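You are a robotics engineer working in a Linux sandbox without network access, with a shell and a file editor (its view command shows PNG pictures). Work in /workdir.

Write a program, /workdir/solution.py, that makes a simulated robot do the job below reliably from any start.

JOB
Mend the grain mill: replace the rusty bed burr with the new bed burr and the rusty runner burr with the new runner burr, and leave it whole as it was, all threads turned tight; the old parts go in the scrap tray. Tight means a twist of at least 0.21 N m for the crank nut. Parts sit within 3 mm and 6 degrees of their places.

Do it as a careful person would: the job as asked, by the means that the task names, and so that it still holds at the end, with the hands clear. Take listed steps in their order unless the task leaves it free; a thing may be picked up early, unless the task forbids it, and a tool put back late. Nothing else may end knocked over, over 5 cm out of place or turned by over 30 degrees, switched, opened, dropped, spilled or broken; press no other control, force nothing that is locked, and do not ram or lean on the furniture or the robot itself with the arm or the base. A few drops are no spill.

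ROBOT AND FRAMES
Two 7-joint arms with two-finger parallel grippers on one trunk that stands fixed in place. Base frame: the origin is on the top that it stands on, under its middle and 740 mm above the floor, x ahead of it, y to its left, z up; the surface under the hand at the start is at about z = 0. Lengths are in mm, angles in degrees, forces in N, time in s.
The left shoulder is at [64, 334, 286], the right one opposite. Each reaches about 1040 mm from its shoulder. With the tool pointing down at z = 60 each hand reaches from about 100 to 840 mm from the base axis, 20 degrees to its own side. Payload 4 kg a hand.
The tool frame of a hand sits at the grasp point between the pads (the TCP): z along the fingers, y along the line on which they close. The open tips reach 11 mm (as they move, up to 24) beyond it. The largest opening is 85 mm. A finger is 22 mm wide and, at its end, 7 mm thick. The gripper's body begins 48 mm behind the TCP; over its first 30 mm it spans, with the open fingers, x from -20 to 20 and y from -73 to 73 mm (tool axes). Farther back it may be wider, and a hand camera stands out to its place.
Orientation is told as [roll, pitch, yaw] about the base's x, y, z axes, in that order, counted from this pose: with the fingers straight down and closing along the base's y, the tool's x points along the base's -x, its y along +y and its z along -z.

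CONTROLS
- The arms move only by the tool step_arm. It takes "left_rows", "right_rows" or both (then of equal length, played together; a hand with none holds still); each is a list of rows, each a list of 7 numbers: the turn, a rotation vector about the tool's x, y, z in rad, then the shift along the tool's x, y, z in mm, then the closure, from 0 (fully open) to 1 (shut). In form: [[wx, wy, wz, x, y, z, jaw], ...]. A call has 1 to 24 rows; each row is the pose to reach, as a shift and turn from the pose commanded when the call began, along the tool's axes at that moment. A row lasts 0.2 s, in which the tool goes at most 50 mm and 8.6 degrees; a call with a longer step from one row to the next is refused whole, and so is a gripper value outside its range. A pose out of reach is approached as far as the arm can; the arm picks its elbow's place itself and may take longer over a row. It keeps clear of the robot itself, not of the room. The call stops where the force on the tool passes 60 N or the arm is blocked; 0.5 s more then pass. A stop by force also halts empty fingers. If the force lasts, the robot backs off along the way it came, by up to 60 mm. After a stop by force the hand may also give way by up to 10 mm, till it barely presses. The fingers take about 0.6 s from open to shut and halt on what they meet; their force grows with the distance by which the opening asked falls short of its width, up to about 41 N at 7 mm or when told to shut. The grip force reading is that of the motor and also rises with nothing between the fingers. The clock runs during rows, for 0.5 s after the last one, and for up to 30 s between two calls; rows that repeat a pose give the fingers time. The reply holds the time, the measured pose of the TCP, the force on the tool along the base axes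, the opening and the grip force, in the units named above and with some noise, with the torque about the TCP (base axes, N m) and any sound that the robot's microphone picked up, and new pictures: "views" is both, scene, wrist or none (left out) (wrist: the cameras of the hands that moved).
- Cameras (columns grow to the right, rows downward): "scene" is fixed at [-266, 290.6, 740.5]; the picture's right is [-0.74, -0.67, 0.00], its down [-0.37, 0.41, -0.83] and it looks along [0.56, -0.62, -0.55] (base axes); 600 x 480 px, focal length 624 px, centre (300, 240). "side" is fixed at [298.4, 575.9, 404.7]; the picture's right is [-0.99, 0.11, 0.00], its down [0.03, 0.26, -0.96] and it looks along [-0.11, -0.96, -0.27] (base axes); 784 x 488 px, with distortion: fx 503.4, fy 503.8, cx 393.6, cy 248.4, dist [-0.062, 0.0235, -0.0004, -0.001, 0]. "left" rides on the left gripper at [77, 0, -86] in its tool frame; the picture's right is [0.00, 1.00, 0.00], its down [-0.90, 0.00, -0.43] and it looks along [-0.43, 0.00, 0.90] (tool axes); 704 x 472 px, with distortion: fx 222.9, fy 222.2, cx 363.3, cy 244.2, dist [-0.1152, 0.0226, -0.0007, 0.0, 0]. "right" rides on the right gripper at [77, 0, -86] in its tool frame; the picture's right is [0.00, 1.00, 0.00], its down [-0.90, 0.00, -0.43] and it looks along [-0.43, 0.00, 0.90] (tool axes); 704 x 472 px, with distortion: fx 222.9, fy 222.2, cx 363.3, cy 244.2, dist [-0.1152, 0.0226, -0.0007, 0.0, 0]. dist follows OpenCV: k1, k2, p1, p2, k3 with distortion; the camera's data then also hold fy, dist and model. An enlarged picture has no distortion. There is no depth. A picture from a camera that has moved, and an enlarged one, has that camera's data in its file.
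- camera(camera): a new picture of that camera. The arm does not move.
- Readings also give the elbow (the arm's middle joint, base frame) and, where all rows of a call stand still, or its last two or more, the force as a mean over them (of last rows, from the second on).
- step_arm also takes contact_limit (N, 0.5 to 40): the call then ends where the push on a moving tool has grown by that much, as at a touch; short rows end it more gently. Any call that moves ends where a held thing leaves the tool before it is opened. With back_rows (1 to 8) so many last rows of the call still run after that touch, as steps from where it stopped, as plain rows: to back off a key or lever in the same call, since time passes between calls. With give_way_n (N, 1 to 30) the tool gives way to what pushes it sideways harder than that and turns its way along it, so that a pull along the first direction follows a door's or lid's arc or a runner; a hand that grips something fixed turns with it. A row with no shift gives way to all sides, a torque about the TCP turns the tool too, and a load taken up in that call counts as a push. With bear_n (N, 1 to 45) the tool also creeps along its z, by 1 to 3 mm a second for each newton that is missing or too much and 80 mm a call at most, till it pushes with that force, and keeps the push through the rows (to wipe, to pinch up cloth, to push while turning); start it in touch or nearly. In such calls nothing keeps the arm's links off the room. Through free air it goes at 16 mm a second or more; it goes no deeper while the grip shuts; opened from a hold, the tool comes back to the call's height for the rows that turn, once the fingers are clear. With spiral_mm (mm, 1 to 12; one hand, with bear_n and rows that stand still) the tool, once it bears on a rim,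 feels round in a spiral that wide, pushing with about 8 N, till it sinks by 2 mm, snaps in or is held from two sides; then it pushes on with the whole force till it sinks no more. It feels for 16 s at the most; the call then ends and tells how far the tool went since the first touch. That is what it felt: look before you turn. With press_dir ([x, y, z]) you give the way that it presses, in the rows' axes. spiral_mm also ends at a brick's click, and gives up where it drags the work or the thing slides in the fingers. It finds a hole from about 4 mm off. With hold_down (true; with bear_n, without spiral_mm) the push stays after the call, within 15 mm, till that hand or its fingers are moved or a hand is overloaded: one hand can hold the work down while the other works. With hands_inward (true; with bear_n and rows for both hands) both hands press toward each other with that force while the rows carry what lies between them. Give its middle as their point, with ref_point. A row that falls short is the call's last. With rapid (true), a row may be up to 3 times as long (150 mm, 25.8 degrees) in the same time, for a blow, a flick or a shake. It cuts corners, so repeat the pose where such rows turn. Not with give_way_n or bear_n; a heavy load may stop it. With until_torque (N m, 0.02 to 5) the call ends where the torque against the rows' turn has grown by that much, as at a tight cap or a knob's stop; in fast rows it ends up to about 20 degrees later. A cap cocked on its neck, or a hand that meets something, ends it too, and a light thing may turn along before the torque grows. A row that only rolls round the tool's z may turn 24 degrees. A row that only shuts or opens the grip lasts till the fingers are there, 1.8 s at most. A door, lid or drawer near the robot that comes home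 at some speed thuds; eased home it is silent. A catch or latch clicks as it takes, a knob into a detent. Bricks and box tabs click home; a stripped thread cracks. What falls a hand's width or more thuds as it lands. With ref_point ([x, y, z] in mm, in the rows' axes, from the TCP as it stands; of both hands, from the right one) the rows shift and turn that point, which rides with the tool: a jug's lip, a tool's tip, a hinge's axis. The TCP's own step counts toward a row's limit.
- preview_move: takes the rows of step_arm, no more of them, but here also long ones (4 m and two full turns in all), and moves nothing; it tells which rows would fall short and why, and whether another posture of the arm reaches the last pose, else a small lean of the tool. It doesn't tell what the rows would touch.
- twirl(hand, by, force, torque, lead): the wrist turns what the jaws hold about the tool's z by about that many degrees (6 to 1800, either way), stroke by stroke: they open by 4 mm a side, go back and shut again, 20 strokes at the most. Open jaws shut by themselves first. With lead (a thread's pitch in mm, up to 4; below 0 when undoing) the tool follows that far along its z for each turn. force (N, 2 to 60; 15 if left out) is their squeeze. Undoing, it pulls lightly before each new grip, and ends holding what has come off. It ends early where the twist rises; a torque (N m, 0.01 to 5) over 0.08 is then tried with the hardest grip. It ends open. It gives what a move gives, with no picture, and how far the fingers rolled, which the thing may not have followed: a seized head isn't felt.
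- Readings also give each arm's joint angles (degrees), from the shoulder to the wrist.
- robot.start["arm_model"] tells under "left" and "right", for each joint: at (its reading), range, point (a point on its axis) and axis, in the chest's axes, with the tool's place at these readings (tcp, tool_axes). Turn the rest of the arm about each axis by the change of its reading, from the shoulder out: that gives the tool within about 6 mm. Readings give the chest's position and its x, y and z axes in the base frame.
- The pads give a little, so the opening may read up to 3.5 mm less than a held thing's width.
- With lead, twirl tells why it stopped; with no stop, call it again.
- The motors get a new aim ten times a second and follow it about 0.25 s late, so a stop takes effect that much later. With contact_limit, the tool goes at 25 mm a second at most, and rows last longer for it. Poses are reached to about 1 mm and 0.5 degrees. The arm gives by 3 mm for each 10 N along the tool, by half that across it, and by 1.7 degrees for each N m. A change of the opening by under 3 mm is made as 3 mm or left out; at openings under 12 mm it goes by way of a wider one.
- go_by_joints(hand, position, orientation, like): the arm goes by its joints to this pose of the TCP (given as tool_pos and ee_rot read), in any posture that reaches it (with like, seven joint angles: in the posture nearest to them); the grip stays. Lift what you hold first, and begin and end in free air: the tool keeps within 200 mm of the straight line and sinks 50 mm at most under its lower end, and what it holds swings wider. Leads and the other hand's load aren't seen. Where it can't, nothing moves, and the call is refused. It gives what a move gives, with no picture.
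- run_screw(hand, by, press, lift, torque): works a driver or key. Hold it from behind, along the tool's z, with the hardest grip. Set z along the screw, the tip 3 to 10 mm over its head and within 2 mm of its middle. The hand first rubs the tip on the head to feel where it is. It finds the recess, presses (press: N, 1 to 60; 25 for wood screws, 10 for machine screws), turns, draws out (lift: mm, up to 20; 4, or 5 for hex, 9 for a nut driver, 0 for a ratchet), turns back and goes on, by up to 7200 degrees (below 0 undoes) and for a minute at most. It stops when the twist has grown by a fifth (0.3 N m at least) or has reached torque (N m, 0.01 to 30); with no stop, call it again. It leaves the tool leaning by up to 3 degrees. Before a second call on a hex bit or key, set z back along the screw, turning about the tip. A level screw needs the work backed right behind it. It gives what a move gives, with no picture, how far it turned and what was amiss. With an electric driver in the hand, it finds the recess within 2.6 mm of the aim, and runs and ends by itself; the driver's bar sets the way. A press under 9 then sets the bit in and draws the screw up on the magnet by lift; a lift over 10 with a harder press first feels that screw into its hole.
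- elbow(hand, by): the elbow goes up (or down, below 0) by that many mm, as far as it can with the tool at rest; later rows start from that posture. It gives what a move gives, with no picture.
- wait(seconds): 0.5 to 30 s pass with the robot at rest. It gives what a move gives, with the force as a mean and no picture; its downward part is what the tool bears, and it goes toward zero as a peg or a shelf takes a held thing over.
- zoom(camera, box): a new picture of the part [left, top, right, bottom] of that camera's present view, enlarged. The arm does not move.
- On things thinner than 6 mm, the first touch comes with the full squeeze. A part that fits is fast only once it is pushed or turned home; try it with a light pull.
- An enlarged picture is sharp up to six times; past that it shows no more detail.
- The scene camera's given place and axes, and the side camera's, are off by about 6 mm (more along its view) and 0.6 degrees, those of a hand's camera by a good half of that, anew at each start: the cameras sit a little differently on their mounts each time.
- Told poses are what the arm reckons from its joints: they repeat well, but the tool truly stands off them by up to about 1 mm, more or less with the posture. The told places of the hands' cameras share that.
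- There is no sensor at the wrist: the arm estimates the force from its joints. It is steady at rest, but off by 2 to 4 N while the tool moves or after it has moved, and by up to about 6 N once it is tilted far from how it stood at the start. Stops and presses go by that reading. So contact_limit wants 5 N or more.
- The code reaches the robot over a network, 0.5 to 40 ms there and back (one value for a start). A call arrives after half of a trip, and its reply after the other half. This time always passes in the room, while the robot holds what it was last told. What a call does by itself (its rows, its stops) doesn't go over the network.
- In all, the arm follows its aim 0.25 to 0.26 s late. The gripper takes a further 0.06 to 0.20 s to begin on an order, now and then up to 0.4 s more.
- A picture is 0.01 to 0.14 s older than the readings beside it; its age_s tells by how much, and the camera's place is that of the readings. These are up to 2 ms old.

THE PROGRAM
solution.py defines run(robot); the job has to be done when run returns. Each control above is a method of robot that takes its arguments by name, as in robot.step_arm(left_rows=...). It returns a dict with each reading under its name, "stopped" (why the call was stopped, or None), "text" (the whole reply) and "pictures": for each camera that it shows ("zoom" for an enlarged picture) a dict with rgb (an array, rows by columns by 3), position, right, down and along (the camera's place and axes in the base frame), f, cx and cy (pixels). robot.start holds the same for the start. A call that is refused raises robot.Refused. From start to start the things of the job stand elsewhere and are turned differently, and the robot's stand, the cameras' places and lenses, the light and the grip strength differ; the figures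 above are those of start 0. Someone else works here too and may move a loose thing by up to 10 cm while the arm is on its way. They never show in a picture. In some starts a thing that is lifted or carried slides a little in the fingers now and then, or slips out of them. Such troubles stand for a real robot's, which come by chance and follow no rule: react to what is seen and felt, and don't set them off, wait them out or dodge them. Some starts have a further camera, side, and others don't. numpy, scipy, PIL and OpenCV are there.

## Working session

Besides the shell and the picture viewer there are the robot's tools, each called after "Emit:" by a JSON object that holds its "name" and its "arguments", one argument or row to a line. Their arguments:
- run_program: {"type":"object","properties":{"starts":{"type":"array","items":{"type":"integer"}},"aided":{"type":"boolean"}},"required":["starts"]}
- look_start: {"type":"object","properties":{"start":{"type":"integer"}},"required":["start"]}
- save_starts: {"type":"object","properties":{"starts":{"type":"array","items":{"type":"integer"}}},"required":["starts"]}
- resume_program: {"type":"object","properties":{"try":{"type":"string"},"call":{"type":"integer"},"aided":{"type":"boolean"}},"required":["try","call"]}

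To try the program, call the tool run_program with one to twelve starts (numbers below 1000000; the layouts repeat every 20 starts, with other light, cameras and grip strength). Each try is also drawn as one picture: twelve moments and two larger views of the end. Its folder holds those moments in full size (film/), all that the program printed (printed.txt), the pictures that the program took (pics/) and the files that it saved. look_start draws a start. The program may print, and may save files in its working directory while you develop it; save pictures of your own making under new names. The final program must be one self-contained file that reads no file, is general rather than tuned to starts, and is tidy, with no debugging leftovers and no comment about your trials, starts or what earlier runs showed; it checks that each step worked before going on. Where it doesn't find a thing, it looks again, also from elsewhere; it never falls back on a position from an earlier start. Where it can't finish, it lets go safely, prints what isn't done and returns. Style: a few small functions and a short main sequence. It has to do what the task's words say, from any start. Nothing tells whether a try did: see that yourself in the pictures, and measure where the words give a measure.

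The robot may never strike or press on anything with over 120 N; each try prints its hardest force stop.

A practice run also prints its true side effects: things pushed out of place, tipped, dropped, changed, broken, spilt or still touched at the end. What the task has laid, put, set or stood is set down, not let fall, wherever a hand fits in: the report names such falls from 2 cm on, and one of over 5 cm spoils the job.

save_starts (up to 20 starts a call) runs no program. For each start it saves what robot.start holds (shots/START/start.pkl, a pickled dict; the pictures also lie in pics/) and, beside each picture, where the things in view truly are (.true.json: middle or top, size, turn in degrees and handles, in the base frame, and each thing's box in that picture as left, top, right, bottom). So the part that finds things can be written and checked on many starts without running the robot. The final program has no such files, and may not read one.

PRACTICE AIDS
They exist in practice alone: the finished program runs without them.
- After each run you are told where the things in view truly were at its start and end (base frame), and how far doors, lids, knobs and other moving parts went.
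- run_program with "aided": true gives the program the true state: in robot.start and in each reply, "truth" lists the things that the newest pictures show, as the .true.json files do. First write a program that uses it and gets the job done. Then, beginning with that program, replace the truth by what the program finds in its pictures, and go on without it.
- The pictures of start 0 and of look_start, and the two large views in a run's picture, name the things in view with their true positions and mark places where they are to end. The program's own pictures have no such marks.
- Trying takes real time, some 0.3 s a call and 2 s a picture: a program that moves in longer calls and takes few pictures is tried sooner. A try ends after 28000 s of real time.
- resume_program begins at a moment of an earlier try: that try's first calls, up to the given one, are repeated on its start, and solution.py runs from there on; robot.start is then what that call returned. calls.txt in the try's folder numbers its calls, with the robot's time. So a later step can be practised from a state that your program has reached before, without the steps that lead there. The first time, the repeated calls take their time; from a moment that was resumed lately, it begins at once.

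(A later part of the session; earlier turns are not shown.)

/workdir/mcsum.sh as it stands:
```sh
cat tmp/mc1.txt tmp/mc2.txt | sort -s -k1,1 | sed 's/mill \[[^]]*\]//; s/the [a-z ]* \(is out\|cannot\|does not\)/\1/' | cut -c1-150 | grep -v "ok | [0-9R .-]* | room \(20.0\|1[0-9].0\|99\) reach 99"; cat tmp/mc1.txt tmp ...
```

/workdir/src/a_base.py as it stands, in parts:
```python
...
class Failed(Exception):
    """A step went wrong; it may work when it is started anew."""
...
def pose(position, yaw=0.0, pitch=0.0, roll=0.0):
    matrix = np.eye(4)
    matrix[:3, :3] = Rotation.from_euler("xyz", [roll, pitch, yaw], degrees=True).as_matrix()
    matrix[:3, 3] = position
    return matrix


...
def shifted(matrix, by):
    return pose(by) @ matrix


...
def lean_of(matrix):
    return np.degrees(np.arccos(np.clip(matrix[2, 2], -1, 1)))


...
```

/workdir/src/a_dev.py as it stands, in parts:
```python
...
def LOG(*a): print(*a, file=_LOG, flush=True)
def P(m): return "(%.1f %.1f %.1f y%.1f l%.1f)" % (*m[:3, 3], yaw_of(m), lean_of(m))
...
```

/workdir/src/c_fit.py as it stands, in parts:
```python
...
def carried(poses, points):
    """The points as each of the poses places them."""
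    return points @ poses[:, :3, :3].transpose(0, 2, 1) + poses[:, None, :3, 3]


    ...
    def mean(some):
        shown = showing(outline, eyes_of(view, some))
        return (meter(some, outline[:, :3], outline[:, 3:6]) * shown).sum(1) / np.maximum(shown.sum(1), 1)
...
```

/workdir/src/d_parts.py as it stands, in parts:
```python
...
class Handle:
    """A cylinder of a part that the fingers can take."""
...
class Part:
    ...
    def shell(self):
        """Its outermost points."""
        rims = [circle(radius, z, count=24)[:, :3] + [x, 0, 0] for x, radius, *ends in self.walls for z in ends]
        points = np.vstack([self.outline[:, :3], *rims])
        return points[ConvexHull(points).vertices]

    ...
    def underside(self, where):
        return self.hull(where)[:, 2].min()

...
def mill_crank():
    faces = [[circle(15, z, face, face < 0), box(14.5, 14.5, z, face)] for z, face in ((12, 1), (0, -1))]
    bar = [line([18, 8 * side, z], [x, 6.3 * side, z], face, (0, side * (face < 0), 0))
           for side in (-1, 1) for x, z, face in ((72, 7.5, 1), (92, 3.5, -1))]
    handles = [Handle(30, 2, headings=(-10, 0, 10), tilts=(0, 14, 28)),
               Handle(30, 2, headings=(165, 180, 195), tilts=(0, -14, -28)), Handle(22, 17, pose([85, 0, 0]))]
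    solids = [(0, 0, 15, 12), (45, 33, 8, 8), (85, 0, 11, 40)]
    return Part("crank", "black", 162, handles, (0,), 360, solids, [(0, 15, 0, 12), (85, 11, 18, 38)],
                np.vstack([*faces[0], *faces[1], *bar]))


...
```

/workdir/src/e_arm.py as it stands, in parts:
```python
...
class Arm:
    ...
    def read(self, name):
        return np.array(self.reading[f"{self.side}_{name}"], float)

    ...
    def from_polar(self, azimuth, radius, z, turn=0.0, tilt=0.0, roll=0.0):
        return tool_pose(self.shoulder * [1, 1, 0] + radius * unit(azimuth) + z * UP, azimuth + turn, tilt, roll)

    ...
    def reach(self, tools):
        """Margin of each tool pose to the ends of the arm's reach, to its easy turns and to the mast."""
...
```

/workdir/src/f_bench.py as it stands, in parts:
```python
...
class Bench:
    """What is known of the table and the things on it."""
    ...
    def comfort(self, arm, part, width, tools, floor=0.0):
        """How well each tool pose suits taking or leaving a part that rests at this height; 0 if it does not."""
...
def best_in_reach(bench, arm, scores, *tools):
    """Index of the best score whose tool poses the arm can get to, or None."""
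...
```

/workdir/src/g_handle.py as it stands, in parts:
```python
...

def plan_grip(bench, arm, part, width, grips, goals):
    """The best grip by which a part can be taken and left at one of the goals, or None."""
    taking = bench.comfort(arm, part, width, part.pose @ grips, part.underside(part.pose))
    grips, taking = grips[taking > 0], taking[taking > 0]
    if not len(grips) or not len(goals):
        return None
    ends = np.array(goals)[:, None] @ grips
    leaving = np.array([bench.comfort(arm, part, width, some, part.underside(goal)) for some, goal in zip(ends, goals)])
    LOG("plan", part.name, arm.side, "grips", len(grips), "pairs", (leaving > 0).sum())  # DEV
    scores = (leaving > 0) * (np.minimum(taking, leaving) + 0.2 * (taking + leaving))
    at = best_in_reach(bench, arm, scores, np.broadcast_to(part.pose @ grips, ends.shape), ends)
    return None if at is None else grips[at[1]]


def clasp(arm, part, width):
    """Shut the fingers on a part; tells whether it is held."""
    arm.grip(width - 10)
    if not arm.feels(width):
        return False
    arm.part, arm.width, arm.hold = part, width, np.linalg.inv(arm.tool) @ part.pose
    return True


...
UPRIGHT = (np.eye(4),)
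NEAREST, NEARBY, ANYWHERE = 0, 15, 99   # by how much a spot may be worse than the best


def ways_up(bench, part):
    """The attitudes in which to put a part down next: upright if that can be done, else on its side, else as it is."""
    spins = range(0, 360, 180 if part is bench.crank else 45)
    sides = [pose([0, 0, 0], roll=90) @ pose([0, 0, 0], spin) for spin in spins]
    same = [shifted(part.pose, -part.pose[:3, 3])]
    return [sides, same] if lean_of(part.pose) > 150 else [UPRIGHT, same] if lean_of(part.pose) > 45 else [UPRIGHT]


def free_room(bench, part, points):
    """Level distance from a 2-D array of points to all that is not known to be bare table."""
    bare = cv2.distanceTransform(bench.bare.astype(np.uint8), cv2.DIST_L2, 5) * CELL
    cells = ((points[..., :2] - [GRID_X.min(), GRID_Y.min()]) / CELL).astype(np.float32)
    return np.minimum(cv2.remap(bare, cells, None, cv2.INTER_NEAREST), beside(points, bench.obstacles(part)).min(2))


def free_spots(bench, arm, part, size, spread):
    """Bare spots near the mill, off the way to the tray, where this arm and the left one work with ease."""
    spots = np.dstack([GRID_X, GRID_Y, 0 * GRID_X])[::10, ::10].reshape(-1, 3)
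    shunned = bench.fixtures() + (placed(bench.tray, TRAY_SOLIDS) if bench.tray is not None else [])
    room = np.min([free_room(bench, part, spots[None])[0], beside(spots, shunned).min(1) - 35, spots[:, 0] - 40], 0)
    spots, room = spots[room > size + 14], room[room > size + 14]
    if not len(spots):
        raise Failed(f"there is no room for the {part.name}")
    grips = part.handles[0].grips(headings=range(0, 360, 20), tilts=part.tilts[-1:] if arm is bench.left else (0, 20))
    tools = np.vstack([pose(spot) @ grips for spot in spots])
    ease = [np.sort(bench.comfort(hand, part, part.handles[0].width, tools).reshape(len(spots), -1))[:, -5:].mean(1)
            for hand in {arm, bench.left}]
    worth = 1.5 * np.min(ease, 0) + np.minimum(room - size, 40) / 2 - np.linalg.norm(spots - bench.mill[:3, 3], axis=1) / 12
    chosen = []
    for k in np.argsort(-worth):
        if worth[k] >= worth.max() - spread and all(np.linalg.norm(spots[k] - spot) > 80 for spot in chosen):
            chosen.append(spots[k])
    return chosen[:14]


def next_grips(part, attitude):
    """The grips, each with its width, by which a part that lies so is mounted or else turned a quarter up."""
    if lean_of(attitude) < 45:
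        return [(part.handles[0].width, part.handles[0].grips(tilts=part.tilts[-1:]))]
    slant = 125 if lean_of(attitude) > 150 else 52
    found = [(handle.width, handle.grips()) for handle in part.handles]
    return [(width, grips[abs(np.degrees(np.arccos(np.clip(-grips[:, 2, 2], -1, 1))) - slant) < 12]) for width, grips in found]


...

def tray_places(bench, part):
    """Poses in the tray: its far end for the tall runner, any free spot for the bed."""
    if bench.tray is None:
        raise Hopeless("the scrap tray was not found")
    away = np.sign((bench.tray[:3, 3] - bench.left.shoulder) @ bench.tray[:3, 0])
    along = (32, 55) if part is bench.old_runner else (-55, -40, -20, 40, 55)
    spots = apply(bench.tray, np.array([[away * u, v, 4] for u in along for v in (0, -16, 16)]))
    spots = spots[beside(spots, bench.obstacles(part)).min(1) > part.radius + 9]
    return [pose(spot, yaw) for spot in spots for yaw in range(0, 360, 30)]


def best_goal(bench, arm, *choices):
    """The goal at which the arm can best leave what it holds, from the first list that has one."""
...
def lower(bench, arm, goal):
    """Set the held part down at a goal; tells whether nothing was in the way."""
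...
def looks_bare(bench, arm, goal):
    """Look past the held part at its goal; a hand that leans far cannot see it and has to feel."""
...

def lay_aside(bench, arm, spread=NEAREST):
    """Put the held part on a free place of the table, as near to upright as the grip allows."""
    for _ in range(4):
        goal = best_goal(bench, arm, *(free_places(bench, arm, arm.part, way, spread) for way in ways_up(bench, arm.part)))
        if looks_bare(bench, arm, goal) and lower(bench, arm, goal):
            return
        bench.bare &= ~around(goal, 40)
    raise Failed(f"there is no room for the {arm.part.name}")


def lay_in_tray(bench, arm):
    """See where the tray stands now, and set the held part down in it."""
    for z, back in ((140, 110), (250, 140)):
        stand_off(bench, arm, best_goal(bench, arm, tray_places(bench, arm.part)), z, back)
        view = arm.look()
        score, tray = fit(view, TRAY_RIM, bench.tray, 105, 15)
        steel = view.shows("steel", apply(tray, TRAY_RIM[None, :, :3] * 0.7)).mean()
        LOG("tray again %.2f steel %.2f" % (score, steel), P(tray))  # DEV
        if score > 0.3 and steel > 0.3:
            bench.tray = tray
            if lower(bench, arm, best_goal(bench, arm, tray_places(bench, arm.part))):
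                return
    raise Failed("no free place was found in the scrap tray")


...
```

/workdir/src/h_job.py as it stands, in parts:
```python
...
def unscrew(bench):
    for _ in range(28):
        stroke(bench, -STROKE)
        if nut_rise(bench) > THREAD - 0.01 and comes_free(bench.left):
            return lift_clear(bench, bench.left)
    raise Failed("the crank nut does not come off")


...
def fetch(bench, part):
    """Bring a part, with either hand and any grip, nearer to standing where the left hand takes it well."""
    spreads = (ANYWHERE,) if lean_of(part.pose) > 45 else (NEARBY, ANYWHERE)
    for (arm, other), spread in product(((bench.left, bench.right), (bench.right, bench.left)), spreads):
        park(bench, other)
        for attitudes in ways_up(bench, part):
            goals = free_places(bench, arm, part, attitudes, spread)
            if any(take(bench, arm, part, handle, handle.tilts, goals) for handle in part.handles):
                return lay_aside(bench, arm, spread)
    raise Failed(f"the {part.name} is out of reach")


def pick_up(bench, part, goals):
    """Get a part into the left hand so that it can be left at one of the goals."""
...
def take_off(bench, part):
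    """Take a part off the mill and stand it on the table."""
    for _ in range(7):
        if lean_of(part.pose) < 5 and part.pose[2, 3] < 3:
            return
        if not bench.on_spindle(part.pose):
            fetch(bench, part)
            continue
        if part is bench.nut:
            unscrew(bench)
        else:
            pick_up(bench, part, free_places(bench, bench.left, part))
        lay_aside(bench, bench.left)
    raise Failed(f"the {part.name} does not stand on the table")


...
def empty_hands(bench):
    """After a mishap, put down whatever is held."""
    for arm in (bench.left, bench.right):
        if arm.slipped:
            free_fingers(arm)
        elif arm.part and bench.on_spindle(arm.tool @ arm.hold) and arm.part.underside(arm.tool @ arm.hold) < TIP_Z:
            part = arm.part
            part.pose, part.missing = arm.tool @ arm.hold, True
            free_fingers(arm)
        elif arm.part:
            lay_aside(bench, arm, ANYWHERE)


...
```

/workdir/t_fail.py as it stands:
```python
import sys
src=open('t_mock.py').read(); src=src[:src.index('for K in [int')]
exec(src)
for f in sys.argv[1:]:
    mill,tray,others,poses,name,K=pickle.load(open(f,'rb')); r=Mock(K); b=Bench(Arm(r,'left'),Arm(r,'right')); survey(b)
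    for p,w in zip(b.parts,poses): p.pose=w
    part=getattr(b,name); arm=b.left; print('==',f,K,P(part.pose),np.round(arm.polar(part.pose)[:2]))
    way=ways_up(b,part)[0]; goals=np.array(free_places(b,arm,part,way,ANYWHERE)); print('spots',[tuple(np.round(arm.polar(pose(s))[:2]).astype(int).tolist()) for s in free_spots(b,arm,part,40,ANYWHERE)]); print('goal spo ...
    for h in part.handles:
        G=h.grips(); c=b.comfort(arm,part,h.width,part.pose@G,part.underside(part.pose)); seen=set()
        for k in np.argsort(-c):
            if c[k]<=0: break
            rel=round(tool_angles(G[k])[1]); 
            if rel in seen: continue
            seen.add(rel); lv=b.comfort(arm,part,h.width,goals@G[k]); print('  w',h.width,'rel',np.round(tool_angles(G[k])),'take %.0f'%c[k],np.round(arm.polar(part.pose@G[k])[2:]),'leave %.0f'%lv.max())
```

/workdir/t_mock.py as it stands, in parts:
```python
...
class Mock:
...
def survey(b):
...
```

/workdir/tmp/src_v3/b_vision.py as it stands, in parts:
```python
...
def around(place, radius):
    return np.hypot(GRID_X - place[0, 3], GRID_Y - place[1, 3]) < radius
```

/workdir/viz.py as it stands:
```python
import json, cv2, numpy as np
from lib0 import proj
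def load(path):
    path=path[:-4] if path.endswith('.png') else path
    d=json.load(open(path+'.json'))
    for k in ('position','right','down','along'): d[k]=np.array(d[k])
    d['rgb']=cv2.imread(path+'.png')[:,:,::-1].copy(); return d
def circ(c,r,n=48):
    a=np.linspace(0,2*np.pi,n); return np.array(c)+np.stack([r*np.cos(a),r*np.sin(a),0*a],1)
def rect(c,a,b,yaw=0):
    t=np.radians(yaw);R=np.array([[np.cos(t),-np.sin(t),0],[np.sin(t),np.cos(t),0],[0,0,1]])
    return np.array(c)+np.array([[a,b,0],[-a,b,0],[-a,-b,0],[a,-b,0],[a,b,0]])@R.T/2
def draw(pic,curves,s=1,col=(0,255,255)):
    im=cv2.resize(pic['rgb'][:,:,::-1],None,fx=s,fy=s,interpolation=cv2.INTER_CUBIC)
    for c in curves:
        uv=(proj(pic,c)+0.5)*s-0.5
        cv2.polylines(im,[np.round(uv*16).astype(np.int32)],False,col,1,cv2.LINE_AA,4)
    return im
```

```bash
cd /workdir; python3 - <<'E'
def sub(f,a,b,n=1):
    s=open(f).read(); assert s.count(a)>=1,(f,a); open(f,'w').write(s.replace(a,b) if n==0 else s.replace(a,b,n))
s=open('src/g_handle.py').read()
a=s.index('def next_grips'); b=s.index('def tray_places(')
s=s[:a]+'''def onward_ease(bench, part, poses):
    """How well the left hand can go on with a part from each of these poses: to mount it or to turn it further up."""
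    if lean_of(poses[0]) < 45:
        handle = part.handles[0]
        return comforts(bench, bench.left, part, handle.width, poses, handle.grips(tilts=part.tilts[-1:])).max(1)
    goals, ease = free_places(bench, bench.left, part, ways_up(bench, part, poses[0])[0], ANYWHERE), np.zeros(len(poses))
    for handle in part.handles:
        grips = handle.grips()
        leaving = comforts(bench, bench.left, part, handle.width, goals, grips).max(0)
        taking = comforts(bench, bench.left, part, handle.width, poses, grips[leaving > 0])
        ease = np.maximum(ease, np.minimum(taking, leaving[leaving > 0]).max(1, initial=0))
    return ease


def free_places(bench, arm, part, attitudes=UPRIGHT, spread=NEAREST):
    """Poses for a part on the table, from which the left hand can take it again and go on with it."""
    size = 40 if lean_of(attitudes[0]) > 45 or part is bench.crank else part.radius
    turns = [pose([0, 0, 0], yaw) @ attitude for attitude in attitudes for yaw in range(0, 360, 20)]
    hulls = carried(np.array(turns), part.shell)
    offsets = (hulls.min(1) + hulls.max(1) * [1, 1, 0]) / [2, 2, 1]
    goals = np.array([shifted(turn, spot - offset) for spot in free_spots(bench, arm, part, size, spread)
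                      for turn, offset in zip(turns, offsets)])
    ease = onward_ease(bench, part, goals) - 99 * (free_room(bench, part, carried(goals, part.shell[::2])).min(1) < 10)
    return list(goals[ease >= min(0.7 * ease.max(), ease.max())])


'''+s[b:]
a=s.index('def ways_up'); b=s.index('def free_room')
s=s[:a]+'''def ways_up(bench, part, where):
    """The attitudes in which to put down a part that lies so: a quarter turn nearer to upright, or else the same."""
    spins = range(0, 360, 180 if part is bench.crank else 60)
    sides = [pose([0, 0, 0], roll=90) @ pose([0, 0, 0], spin) for spin in spins]
    same = [shifted(where, -where[:3, 3])]
    return [sides, same] if lean_of(where) > 150 else [UPRIGHT, same] if lean_of(where) > 45 else [UPRIGHT]


'''+s[b:]
a=s.index('def plan_grip'); b=s.index('def clasp')
s=s[:a]+'''def comforts(bench, arm, part, width, poses, grips):
    """How well each grip (columns) suits taking or leaving a part at each of these equally high poses (rows)."""
    poses, floor = np.array(poses), part.underside(poses[0])
    return np.vstack([bench.comfort(arm, part, width, (some[:, None] @ grips).reshape(-1, 4, 4), floor).reshape(len(some), -1)
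                      for some in np.array_split(poses, len(poses) // 50 + 1)])


def plan_grip(bench, arm, part, width, grips, goals):
    """The best grip by which a part can be taken and left at one of the goals, or None."""
    taking = comforts(bench, arm, part, width, [part.pose], grips)[0]
    grips, taking = grips[taking > 0], taking[taking > 0]
    if not len(grips) or not goals:
        return None
    ends, leaving = np.array(goals)[:, None] @ grips, comforts(bench, arm, part, width, goals, grips)
    LOG("plan", part.name, arm.side, "grips", len(grips), "pairs", (leaving > 0).sum())  # DEV
    scores = (leaving > 0) * (np.minimum(taking, leaving) + 0.2 * (taking + leaving))
    at = best_in_reach(bench, arm, scores, np.broadcast_to(part.pose @ grips, ends.shape), ends)
    return None if at is None else grips[at[1]]


'''+s[b:]
a=s.index('def lay_aside'); b=s.index('def lay_in_tray')
s=s[:a]+'''def lay_aside(bench, arm, *choices):
    """Put the held part on the table, at a goal from the first list that has one in reach."""
    goal = best_goal(bench, arm, *choices)
    if not looks_bare(bench, arm, goal) or not lower(bench, arm, goal):
        bench.bare &= ~around(goal, 40)
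        raise Failed(f"something lies where the {arm.part.name} was to go")


'''+s[b:]
s=s.replace('''    tools = np.vstack([pose(spot) @ grips for spot in spots])
    ease = [np.sort(bench.comfort(hand, part, part.handles[0].width, tools).reshape(len(spots), -1))[:, -5:].mean(1)
            for hand in {arm, bench.left}]
''','''    ease = [np.sort(comforts(bench, hand, part, part.handles[0].width, [*map(pose, spots)], grips))[:, -5:].mean(1)
            for hand in {arm, bench.left}]
''')
open('src/g_handle.py','w').write(s)
f='src/h_job.py'
sub(f,'ways_up(bench, part):','ways_up(bench, part, part.pose):')
sub(f,'return lay_aside(bench, arm, spread)','return lay_aside(bench, arm, goals)')
sub(f,'''        if part is bench.nut:
            unscrew(bench)
        else:
            pick_up(bench, part, free_places(bench, bench.left, part))
        lay_aside(bench, bench.left)
''','''        goals = free_places(bench, bench.left, part)
        if part is bench.nut:
            unscrew(bench)
        else:
            pick_up(bench, part, goals)
        lay_aside(bench, bench.left, goals)
''')
sub(f,'''            lay_aside(bench, arm, ANYWHERE)''','''            ways = ways_up(bench, arm.part, arm.part.pose)
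            lay_aside(bench, arm, *(free_places(bench, arm, arm.part, way, spread) for way in ways for spread in (NEARBY, ANYWHERE)))''')
sub('t_fail.py','ways_up(b,part)','ways_up(b,part,part.pose)')
sub('src/d_parts.py','''Handle(22, 17, pose([85, 0, 0]))]''','''Handle(22, 17, pose([85, 0, 0])),
               Handle(22, 8, pose([85, 0, 40], pitch=180), (-10, 0, 10, 170, 180, 190), range(-36, 37, 9)),
               Handle(22, 6, pose([85, 0, 40], pitch=180), (80, 90, 100, 260, 270, 280), (-63, -54, 54, 63))]''')
E
python3 build.py dev; rm tmp/mock/fail_*; (timeout 400 python3 t_mc.py 1 3 > tmp/mc1.txt 2>&1 & timeout 400 python3 t_mc.py 2 3 > tmp/mc2.txt 2>&1; wait); sh mcsum.sh
```

```text
1621 lines
bed0 K 8 (87.6 83.6 0.0 y-126.6 l0.0)  near 5 ok | R41 19 | room 20.0 reach -12 7s
hopper103 K 17 (181.9 -262.6 43.2 y-60.8 l101.4)  near 14 FAIL is out of reach |  | room 20.0 reach 99 8s
hopper93 K 19 (224.6 -243.0 38.9 y-156.8 l94.3)  near 38 ok | - 37 35 31 | room 8.0 reach 99 11s
nut180 K 0 (198.6 -29.5 15.0 y-18.9 l180.0)  near 56 FAIL cannot be taken as it must | - 49 - 52 - 52 - 52 - 52 - 52 - 52 | room 20.0 reach 99 88s
nut180 K 12 (325.6 18.2 15.0 y-124.3 l180.0)  near 4 FAIL does not stand on the table | - 35 - 52 - 52 - 52 - 52 - 52 - 52 | room 20.0 reach 99 94s
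nut180 K 8 (51.2 206.0 15.0 y25.2 l180.0)  near 60 FAIL cannot be taken as it must | - 47 - 52 - 52 - 52 - 52 - 52 - 52 | room 20.0 reach 99 102s
nut90 K 7 (345.9 -153.9 14.7 y21.0 l90.0)  near 7 FAIL is out of reach |  | room 20.0 reach 99 10s
nut90 K 11 (315.3 -24.1 14.7 y130.1 l90.0)  near 5 FAIL is out of reach |  | room 20.0 reach 99 10s
hopper0 3/3 0s; bed180 3/3 29s; crank163 5/5 13s; hopper103 4/5 9s; runner112 5/5 7s; nut180 2/5 60s; nut0 3/3 0s; crank82 5/5 3s; crank0 3/3 1s; oldrunner 5/5 15s; runner0 3/3 0s; bed0 3/3 3s; nut90 3/5 10s; hopper93 5/5 9s; 
```

```bash
cd /workdir; cat > t_fail2.py <<'E'
import sys
src=open('t_mock.py').read(); src=src[:src.index('for K in [int')]
exec(src)
for f in sys.argv[1:]:
    mill,tray,others,poses,name,K=pickle.load(open(f,'rb')); r=Mock(K); b=Bench(Arm(r,'left'),Arm(r,'right')); survey(b)
    for p,w in zip(b.parts,poses): p.pose=w
    part=getattr(b,name); arm=b.left; print('==',f,K,P(part.pose))
    A=pose([0,0,0],roll=90); turns=[pose([0,0,0],y)@A for y in range(0,360,20)]
    for rad in (300,380,460,520,580,640):
        spot=arm.from_polar(10,rad,0)[:3,3]; b.others=[]
        G=[shifted(t,spot-[0,0,part.underside(t)]) for t in turns]
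        e=onward_ease(b,part,np.array(G)); h=part.handles[1]; g=h.grips(tilts=(-54,-45,45,54)); lv=comforts(b,arm,part,h.width,G,g).max(1)
        print(rad,'onward',np.round(e).astype(int),'\n    from flipped',np.round(lv).astype(int))
E
python3 t_fail2.py $(cd tmp/mock; ls -t fail_nut180* | head -1);  python3 t_fail.py $(cd tmp/mock; ls -t fail_nut180* | head -1) 2>&1 | cut -c1-200
```

```text
== fail_nut180_1_2.pkl 0 (575.0 295.0 15.0 y-18.9 l180.0)
300 onward [23 23 23 23 23 23 23 23 23 23 23 20 14  0  0  0 14 20] 
    from flipped [36 35 28  0  0  0  0  0 28 35 36 36 36 36 36 36 36 36]
380 onward [23 23 23 23 23 23 23 23 23 23 23 23 16  0  0  0 16 23] 
    from flipped [36 35 31 16  0  0  0 16 31 35 36 36 36 36 36 36 36 36]
460 onward [23 23 23 23 19 19 19 23 23 23 23 23 17  0  0  0 17 23] 
    from flipped [36 35 28 16  0  0  0 16 28 35 36 36 36 34 30 34 36 36]
520 onward [23 23 23 19 16 16 16 19 23 23 23 23 16  0  0  0 16 23] 
    from flipped [36 34 26 22 13  0 13 22 26 34 36 36 28 17  0 17 28 36]
580 onward [23 23 19 16 14  0 14 16 19 23 23 23 16  0  0  0 16 23] 
    from flipped [36 33 28 28 21  0 21 28 28 33 36 28  0  0  0  0  0 28]
640 onward [23 19 14  0  0  0  0  0 14 19 23 23 16 13  0 13 16 23] 
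    from flipped [28 32 28 28 28 18 28 28 28 32 28  0  0  0  0  0  0  0]
== fail_nut180_1_2.pkl 0 (575.0 295.0 15.0 y-18.9 l180.0) [ -4. 516.]
spots [(-64, 373), (-11, 448), (2, 440), (-66, 284), (-4, 516), (14, 376), (10, 498), (28, 356), (22, 447), (20, 549), (-71, 196), (-64, 843), (41, 287), (-59, 891)]
goal spots [(-65, 860), (-60, 900)]
  w 29 rel [350.   0. 180.] take 38 [28. -5.  0.  0.] leave 0
  w 29 rel [330.   9. 180.] take 38 [29. 15. -9.  0.] leave 0
  w 29 rel [  20.   -9. -180.] take 37 [ 29. -35.   9.   0.] leave 0
  w 29 rel [310.  18. 180.] take 37 [ 30.  35. -18.  -0.] leave 0
  w 29 rel [ 30. -18. 180.] take 37 [ 30. -45.  18.   0.] leave 0
  w 29 rel [290.  27. 180.] take 36 [ 30.  54. -27.   0.] leave 0
  w 29 rel [280.  36. 180.] take 36 [ 29.  64. -36.   0.] leave 0
  w 29 rel [270.  45. 180.] take 35 [ 28.  74. -45.   0.] leave 0
  w 29 rel [  40.  -27. -180.] take 26 [ 30. -56.  27.   0.] leave 0
  w 29 rel [  60.  -36. -180.] take 17 [ 29. -76.  36.  -0.] leave 0
  w 29 rel [  70.  -45. -180.] take 13 [ 28. -86.  45.   0.] leave 0
```

```bash
cd /workdir; python3 - <<'E'
def sub(f,a,b,n=1):
    s=open(f).read(); assert s.count(a)>=1,(f,a); open(f,'w').write(s.replace(a,b) if n==0 else s.replace(a,b,n))
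sub('src/g_handle.py','''leaving[leaving > 0]).max(1, initial=0))
    return ease
''','''leaving[leaving > 0]).max(1, initial=0))
    return np.minimum(ease, 25)
''')
sub('src/g_handle.py','= 0, 15, 99 ','= 0, 15, 50 ')
E
python3 build.py dev; rm tmp/mock/fail_*; (timeout 560 python3 t_mc.py 3 9 runner112 oldrunner hopper93 hopper103 crank82 crank163 nut90 nut180 bed180 > tmp/mc1.txt 2>&1 & timeout 560 python3 t_mc.py 4 9 runner112 oldrunner hopper93 hopper103 crank82 crank163 nut90 nut180 bed180 > tmp/mc2.txt 2>&1; wait); sh mcsum.sh;  cat tmp/mc1.txt tmp/mc2.txt | sort -s -k1,1 | awk -F'|' '{split($1,a," "); printf "%s:%s; ", a[1], $2}' | sed 's/  */ /g' | cut -c1-2500
```

```text
1621 lines
crank163 K 2 (-10.1 -138.9 15.7 y-20.2 l163.7)  near 27 FAIL does not stand on the table | - 32 - - 33 - - 51 - 52 - 52 - 52 - 52 | room 20.0 reach 99
crank163 K 16 (296.9 -28.9 15.7 y-87.9 l163.7)  near 4 ok | 14 13 35 | room 4.0 reach 99 20s
crank163 K 6 (252.2 -15.3 15.7 y-50.8 l163.7)  near 11 FAIL is out of reach |  | room 20.0 reach 99 9s
crank163 K 2 (109.3 -118.6 15.7 y-174.3 l163.7)  near 36 FAIL cannot be taken as it must | - 48 - 34 - - 51 - 52 - 52 - 52 - 52 | room 20.0 reach 99 1
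crank163 K 2 (321.8 -0.5 15.7 y-59.0 l163.7)  near 24 FAIL cannot be taken as it must | - 31 - 34 - - 51 - 52 - 52 - 52 - 52 | room 20.0 reach 99 17s
crank163 K 18 (290.6 52.4 15.7 y159.1 l163.7)  near 88 FAIL cannot be taken as it must | - 29 - - 50 - - 52 - - 52 - - 52 - - 52 - - 52 | room 20.0 re
crank163 K 4 (170.9 -274.8 15.7 y-102.9 l163.7)  near 7 FAIL is out of reach |  | room 20.0 reach 99 9s
crank163 K 12 (288.0 -13.4 15.7 y-171.1 l163.7)  near 14 FAIL is out of reach | R- R- | room 20.0 reach 99 7s
crank163 K 0 (82.5 -162.7 15.7 y-106.3 l163.7)  near 13 ok | R18 18 | room -16.0 reach 99 17s
crank82 K 19 (185.2 13.1 14.8 y177.7 l81.5)  near 18 FAIL is out of reach |  | room 20.0 reach 99 3s
hopper93 K 7 (124.7 -79.7 38.8 y97.2 l94.3)  near 17 ok | - 21 29 32 | room -13.0 reach 99 14s
nut180 K 17 (308.7 -241.8 15.0 y-91.9 l180.0)  near 17 ok | - 34 26 28 | room 20.0 reach -3 28s
nut90 K 7 (272.1 -233.6 14.7 y-159.6 l90.0)  near 20 ok | - - 35 25 43 | room 20.0 reach -5 17s
nut90 K 0 (127.1 -300.4 14.7 y121.8 l90.0)  near 20 FAIL is out of reach |  | room 20.0 reach 99 8s
nut90 K 2 (389.2 -200.4 14.7 y-48.0 l90.0)  near 7 FAIL is out of reach |  | room 20.0 reach 99 7s
nut90 K 15 (173.1 -27.8 14.6 y-49.0 l90.0)  near 8 FAIL is out of reach |  | room 20.0 reach 99 6s
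oldrunner K 18 (141.0 -303.6 33.1 y-22.8 l111.4)  near 6 ok | - 22 24 - 52 26 | room 6.0 reach 99 18s
oldrunner K 2 (348.4 -216.3 33.4 y-169.5 l111.4)  near 3 FAIL cannot be taken as it must | - - 29 24 - 51 - 51 - 51 - 51 - 51 | room 20.0 reach 99 18s
oldrunner K 10 (222.3 -329.0 33.4 y40.6 l111.4)  near 17 ok | - - 30 22 - 52 22 | room 8.0 reach 99 17s
oldrunner K 13 (19.1 -236.0 33.3 y91.3 l111.4)  near 22 ok | - - 18 26 24 | room 13.0 reach -34 21s
bed180 12/12 17s; crank163 6/13 12s; hopper103 13/13 5s; runner112 14/14 7s; nut180 12/12 16s; crank82 12/13 3s; oldrunner 13/14 10s; nut90 10/13 7s; hopper93 14/14 6s; 
bed180: 34 31 21 ; bed180: 22 47 23 ; bed180: 29 45 22 ; bed180: 27 47 23 ; bed180: 21 25 22 ; bed180: 26 44 23 ; bed180: 28 39 21 ; bed180: 28 36 21 ; bed180: 22 33 23 ; bed180: 22 38 21 ; bed180: 35 46 23 ; bed180: 24 30 22 ; crank163: - - 30 - - 38 19 ; crank163: - 48 - - 28 20 36 ; crank163: - 32 - - 33 - - 51 - 52 - 52 - 52 - 52 ; crank163: 14 13 35 ; crank163: ; crank163: - 32 17 36 ; crank163: - 48 - 34 - - 51 - 52 - 52 - 52 - 52 ; crank163: - - 32 17 36 ; crank163: - 31 - 34 - - 51 - 52 - 52 - 52 - 52 ; crank163: - 29 - - 50 - - 52 - - 52 - - 52 - - 52 - - 52 ; crank163: ; crank163: R- R- ; crank163: R18 18 ; crank82: - 35 30 ; crank82: 21 37 ; crank82: - 27 22 34 ; crank82: ; crank82: - 50 25 34 ; crank82: - 25 37 ; crank82: 16 36 ; crank82: 29 36 ; crank82: - 35 30 36 ; crank82: 26 ; crank82: - 21 47 ; crank82: - 50 43 ; crank82: 12 35 ; hopper103: 21 34 ; hopper103: 13 ; hopper103: 12 33 ; hopper103: - 47 36 34 ; hopper103: 20 ; hopper103: - 47 30 34 ; hopper103: - 39 28 34 ; hopper103: - 41 40 33 ; hopper103: - 34 29 ; hopper103: - 51 30 34 ; hopper103: 26 ; hopper103: - 29 38 34 ; hopper103: - 42 29 32 ; hopper93: - 32 28 ; hopper93: 23 34 ; hopper93: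 - 50 34 33 ; hopper93: - 42 33 34 ; hopper93: - 24 31 ; hopper93: - 41 33 32 ; hopper93: - 21 29 32 ; hopper93: - 50 33 34 ; hopper93: 21 ; hopper93: 35 33 ; hopper93: 33 33 ; hopper93: - 50 29 ; hopper93: - 33 30 ; hopper93: - 21 44 ; nut180: 22 - - 51 18 39 ; nut180: - 32 26 23 43 ; nut180: 15 22 ; nut180: - 21 26 26 43 ; nut180: 24 23 43 ; nut180: 15 29 43 ; nut180: - 34 26 28 ; nut180: 17 26 ; nut180: - 27 24 19 ; nut180: - 32 26 - - 51 19 43 ; nut180: - 29 26 24 ; nut180: - 47 26 26 ; nut90: - - 51 22 ; nut90: - - 32 25 43 ; nut90: - - 35 25 43 ; nut90: - - 48 22 43 ; nut90: ; nut90: - - 42 22 43 ; nut90: - - 50 21 43 ; nut90: 18 43 ; nut90: 17 43 ; nut90: ; nut90: - 29 19 ; nut90: ; nut90: - - 51 21 43 ; oldrunner: - 22 24 - 52 26 ; oldrunner: - 19 26 22 ; oldrunner: - - 36 24 - 52 22 ; oldrunner: - - 29 24 - 51 - 51 - 51 - 51 - 51 ; oldrunner: - - 35 21 - 52 26 ; oldrunner: - - 30 22 - 52 22 ; oldrunner: ; oldrunner: - 36 23 38 ; oldrunner: ; oldrunner: - - 18 26 24 ; oldrunner: ; oldrunner: - - 37 24 - 52 22 ; oldrunner: ; oldrunner: ; runner112: - - 50 22 35 ; runner112: - - 17 17 35 ; runner112: 18 34 ; runner112: - - 50 26 35 ; runner112: - - 36 20 35 ; runner112: - 10 35 ; runner112: 14 34 ; runner112: - - 27 21 35 ; runner112: - - 44 28 34 ; runner112: - - 46 14 34 ; runner112: - - 4
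```

```bash
cd /workdir && ls && wc -l src/*.py
```

```text
build.py
calib_test.py
dims.py
ex1.py
ex2.py
ex3.py
ex4.py
ex5.py
ex6.py
lg.py
lgs.sh
lib0.py
lib1.py
mcsum.sh
mockall.sh
mont.py
pics
runs
shots
solution.py
src
start0
stats.py
summ.py
t_coarse.py
t_dims.py
t_elist.py
t_exam.py
t_face.py
t_fail.py
t_fail2.py
t_fit.py
t_free.py
t_hold.py
t_mc.py
t_mock.py
t_mockdrop.py
t_moved.py
t_plot.py
t_sight.py
t_survey.py
t_tmp.py
t_tmp2.py
t_tray.py
tl.py
tmp
viz.py
   88 src/a_base.py
   51 src/a_dev.py
   87 src/b_vision.py
  151 src/c_fit.py
  182 src/d_parts.py
  149 src/e_arm.py
  262 src/f_bench.py
  416 src/g_handle.py
  222 src/h_job.py
 1608 total
```

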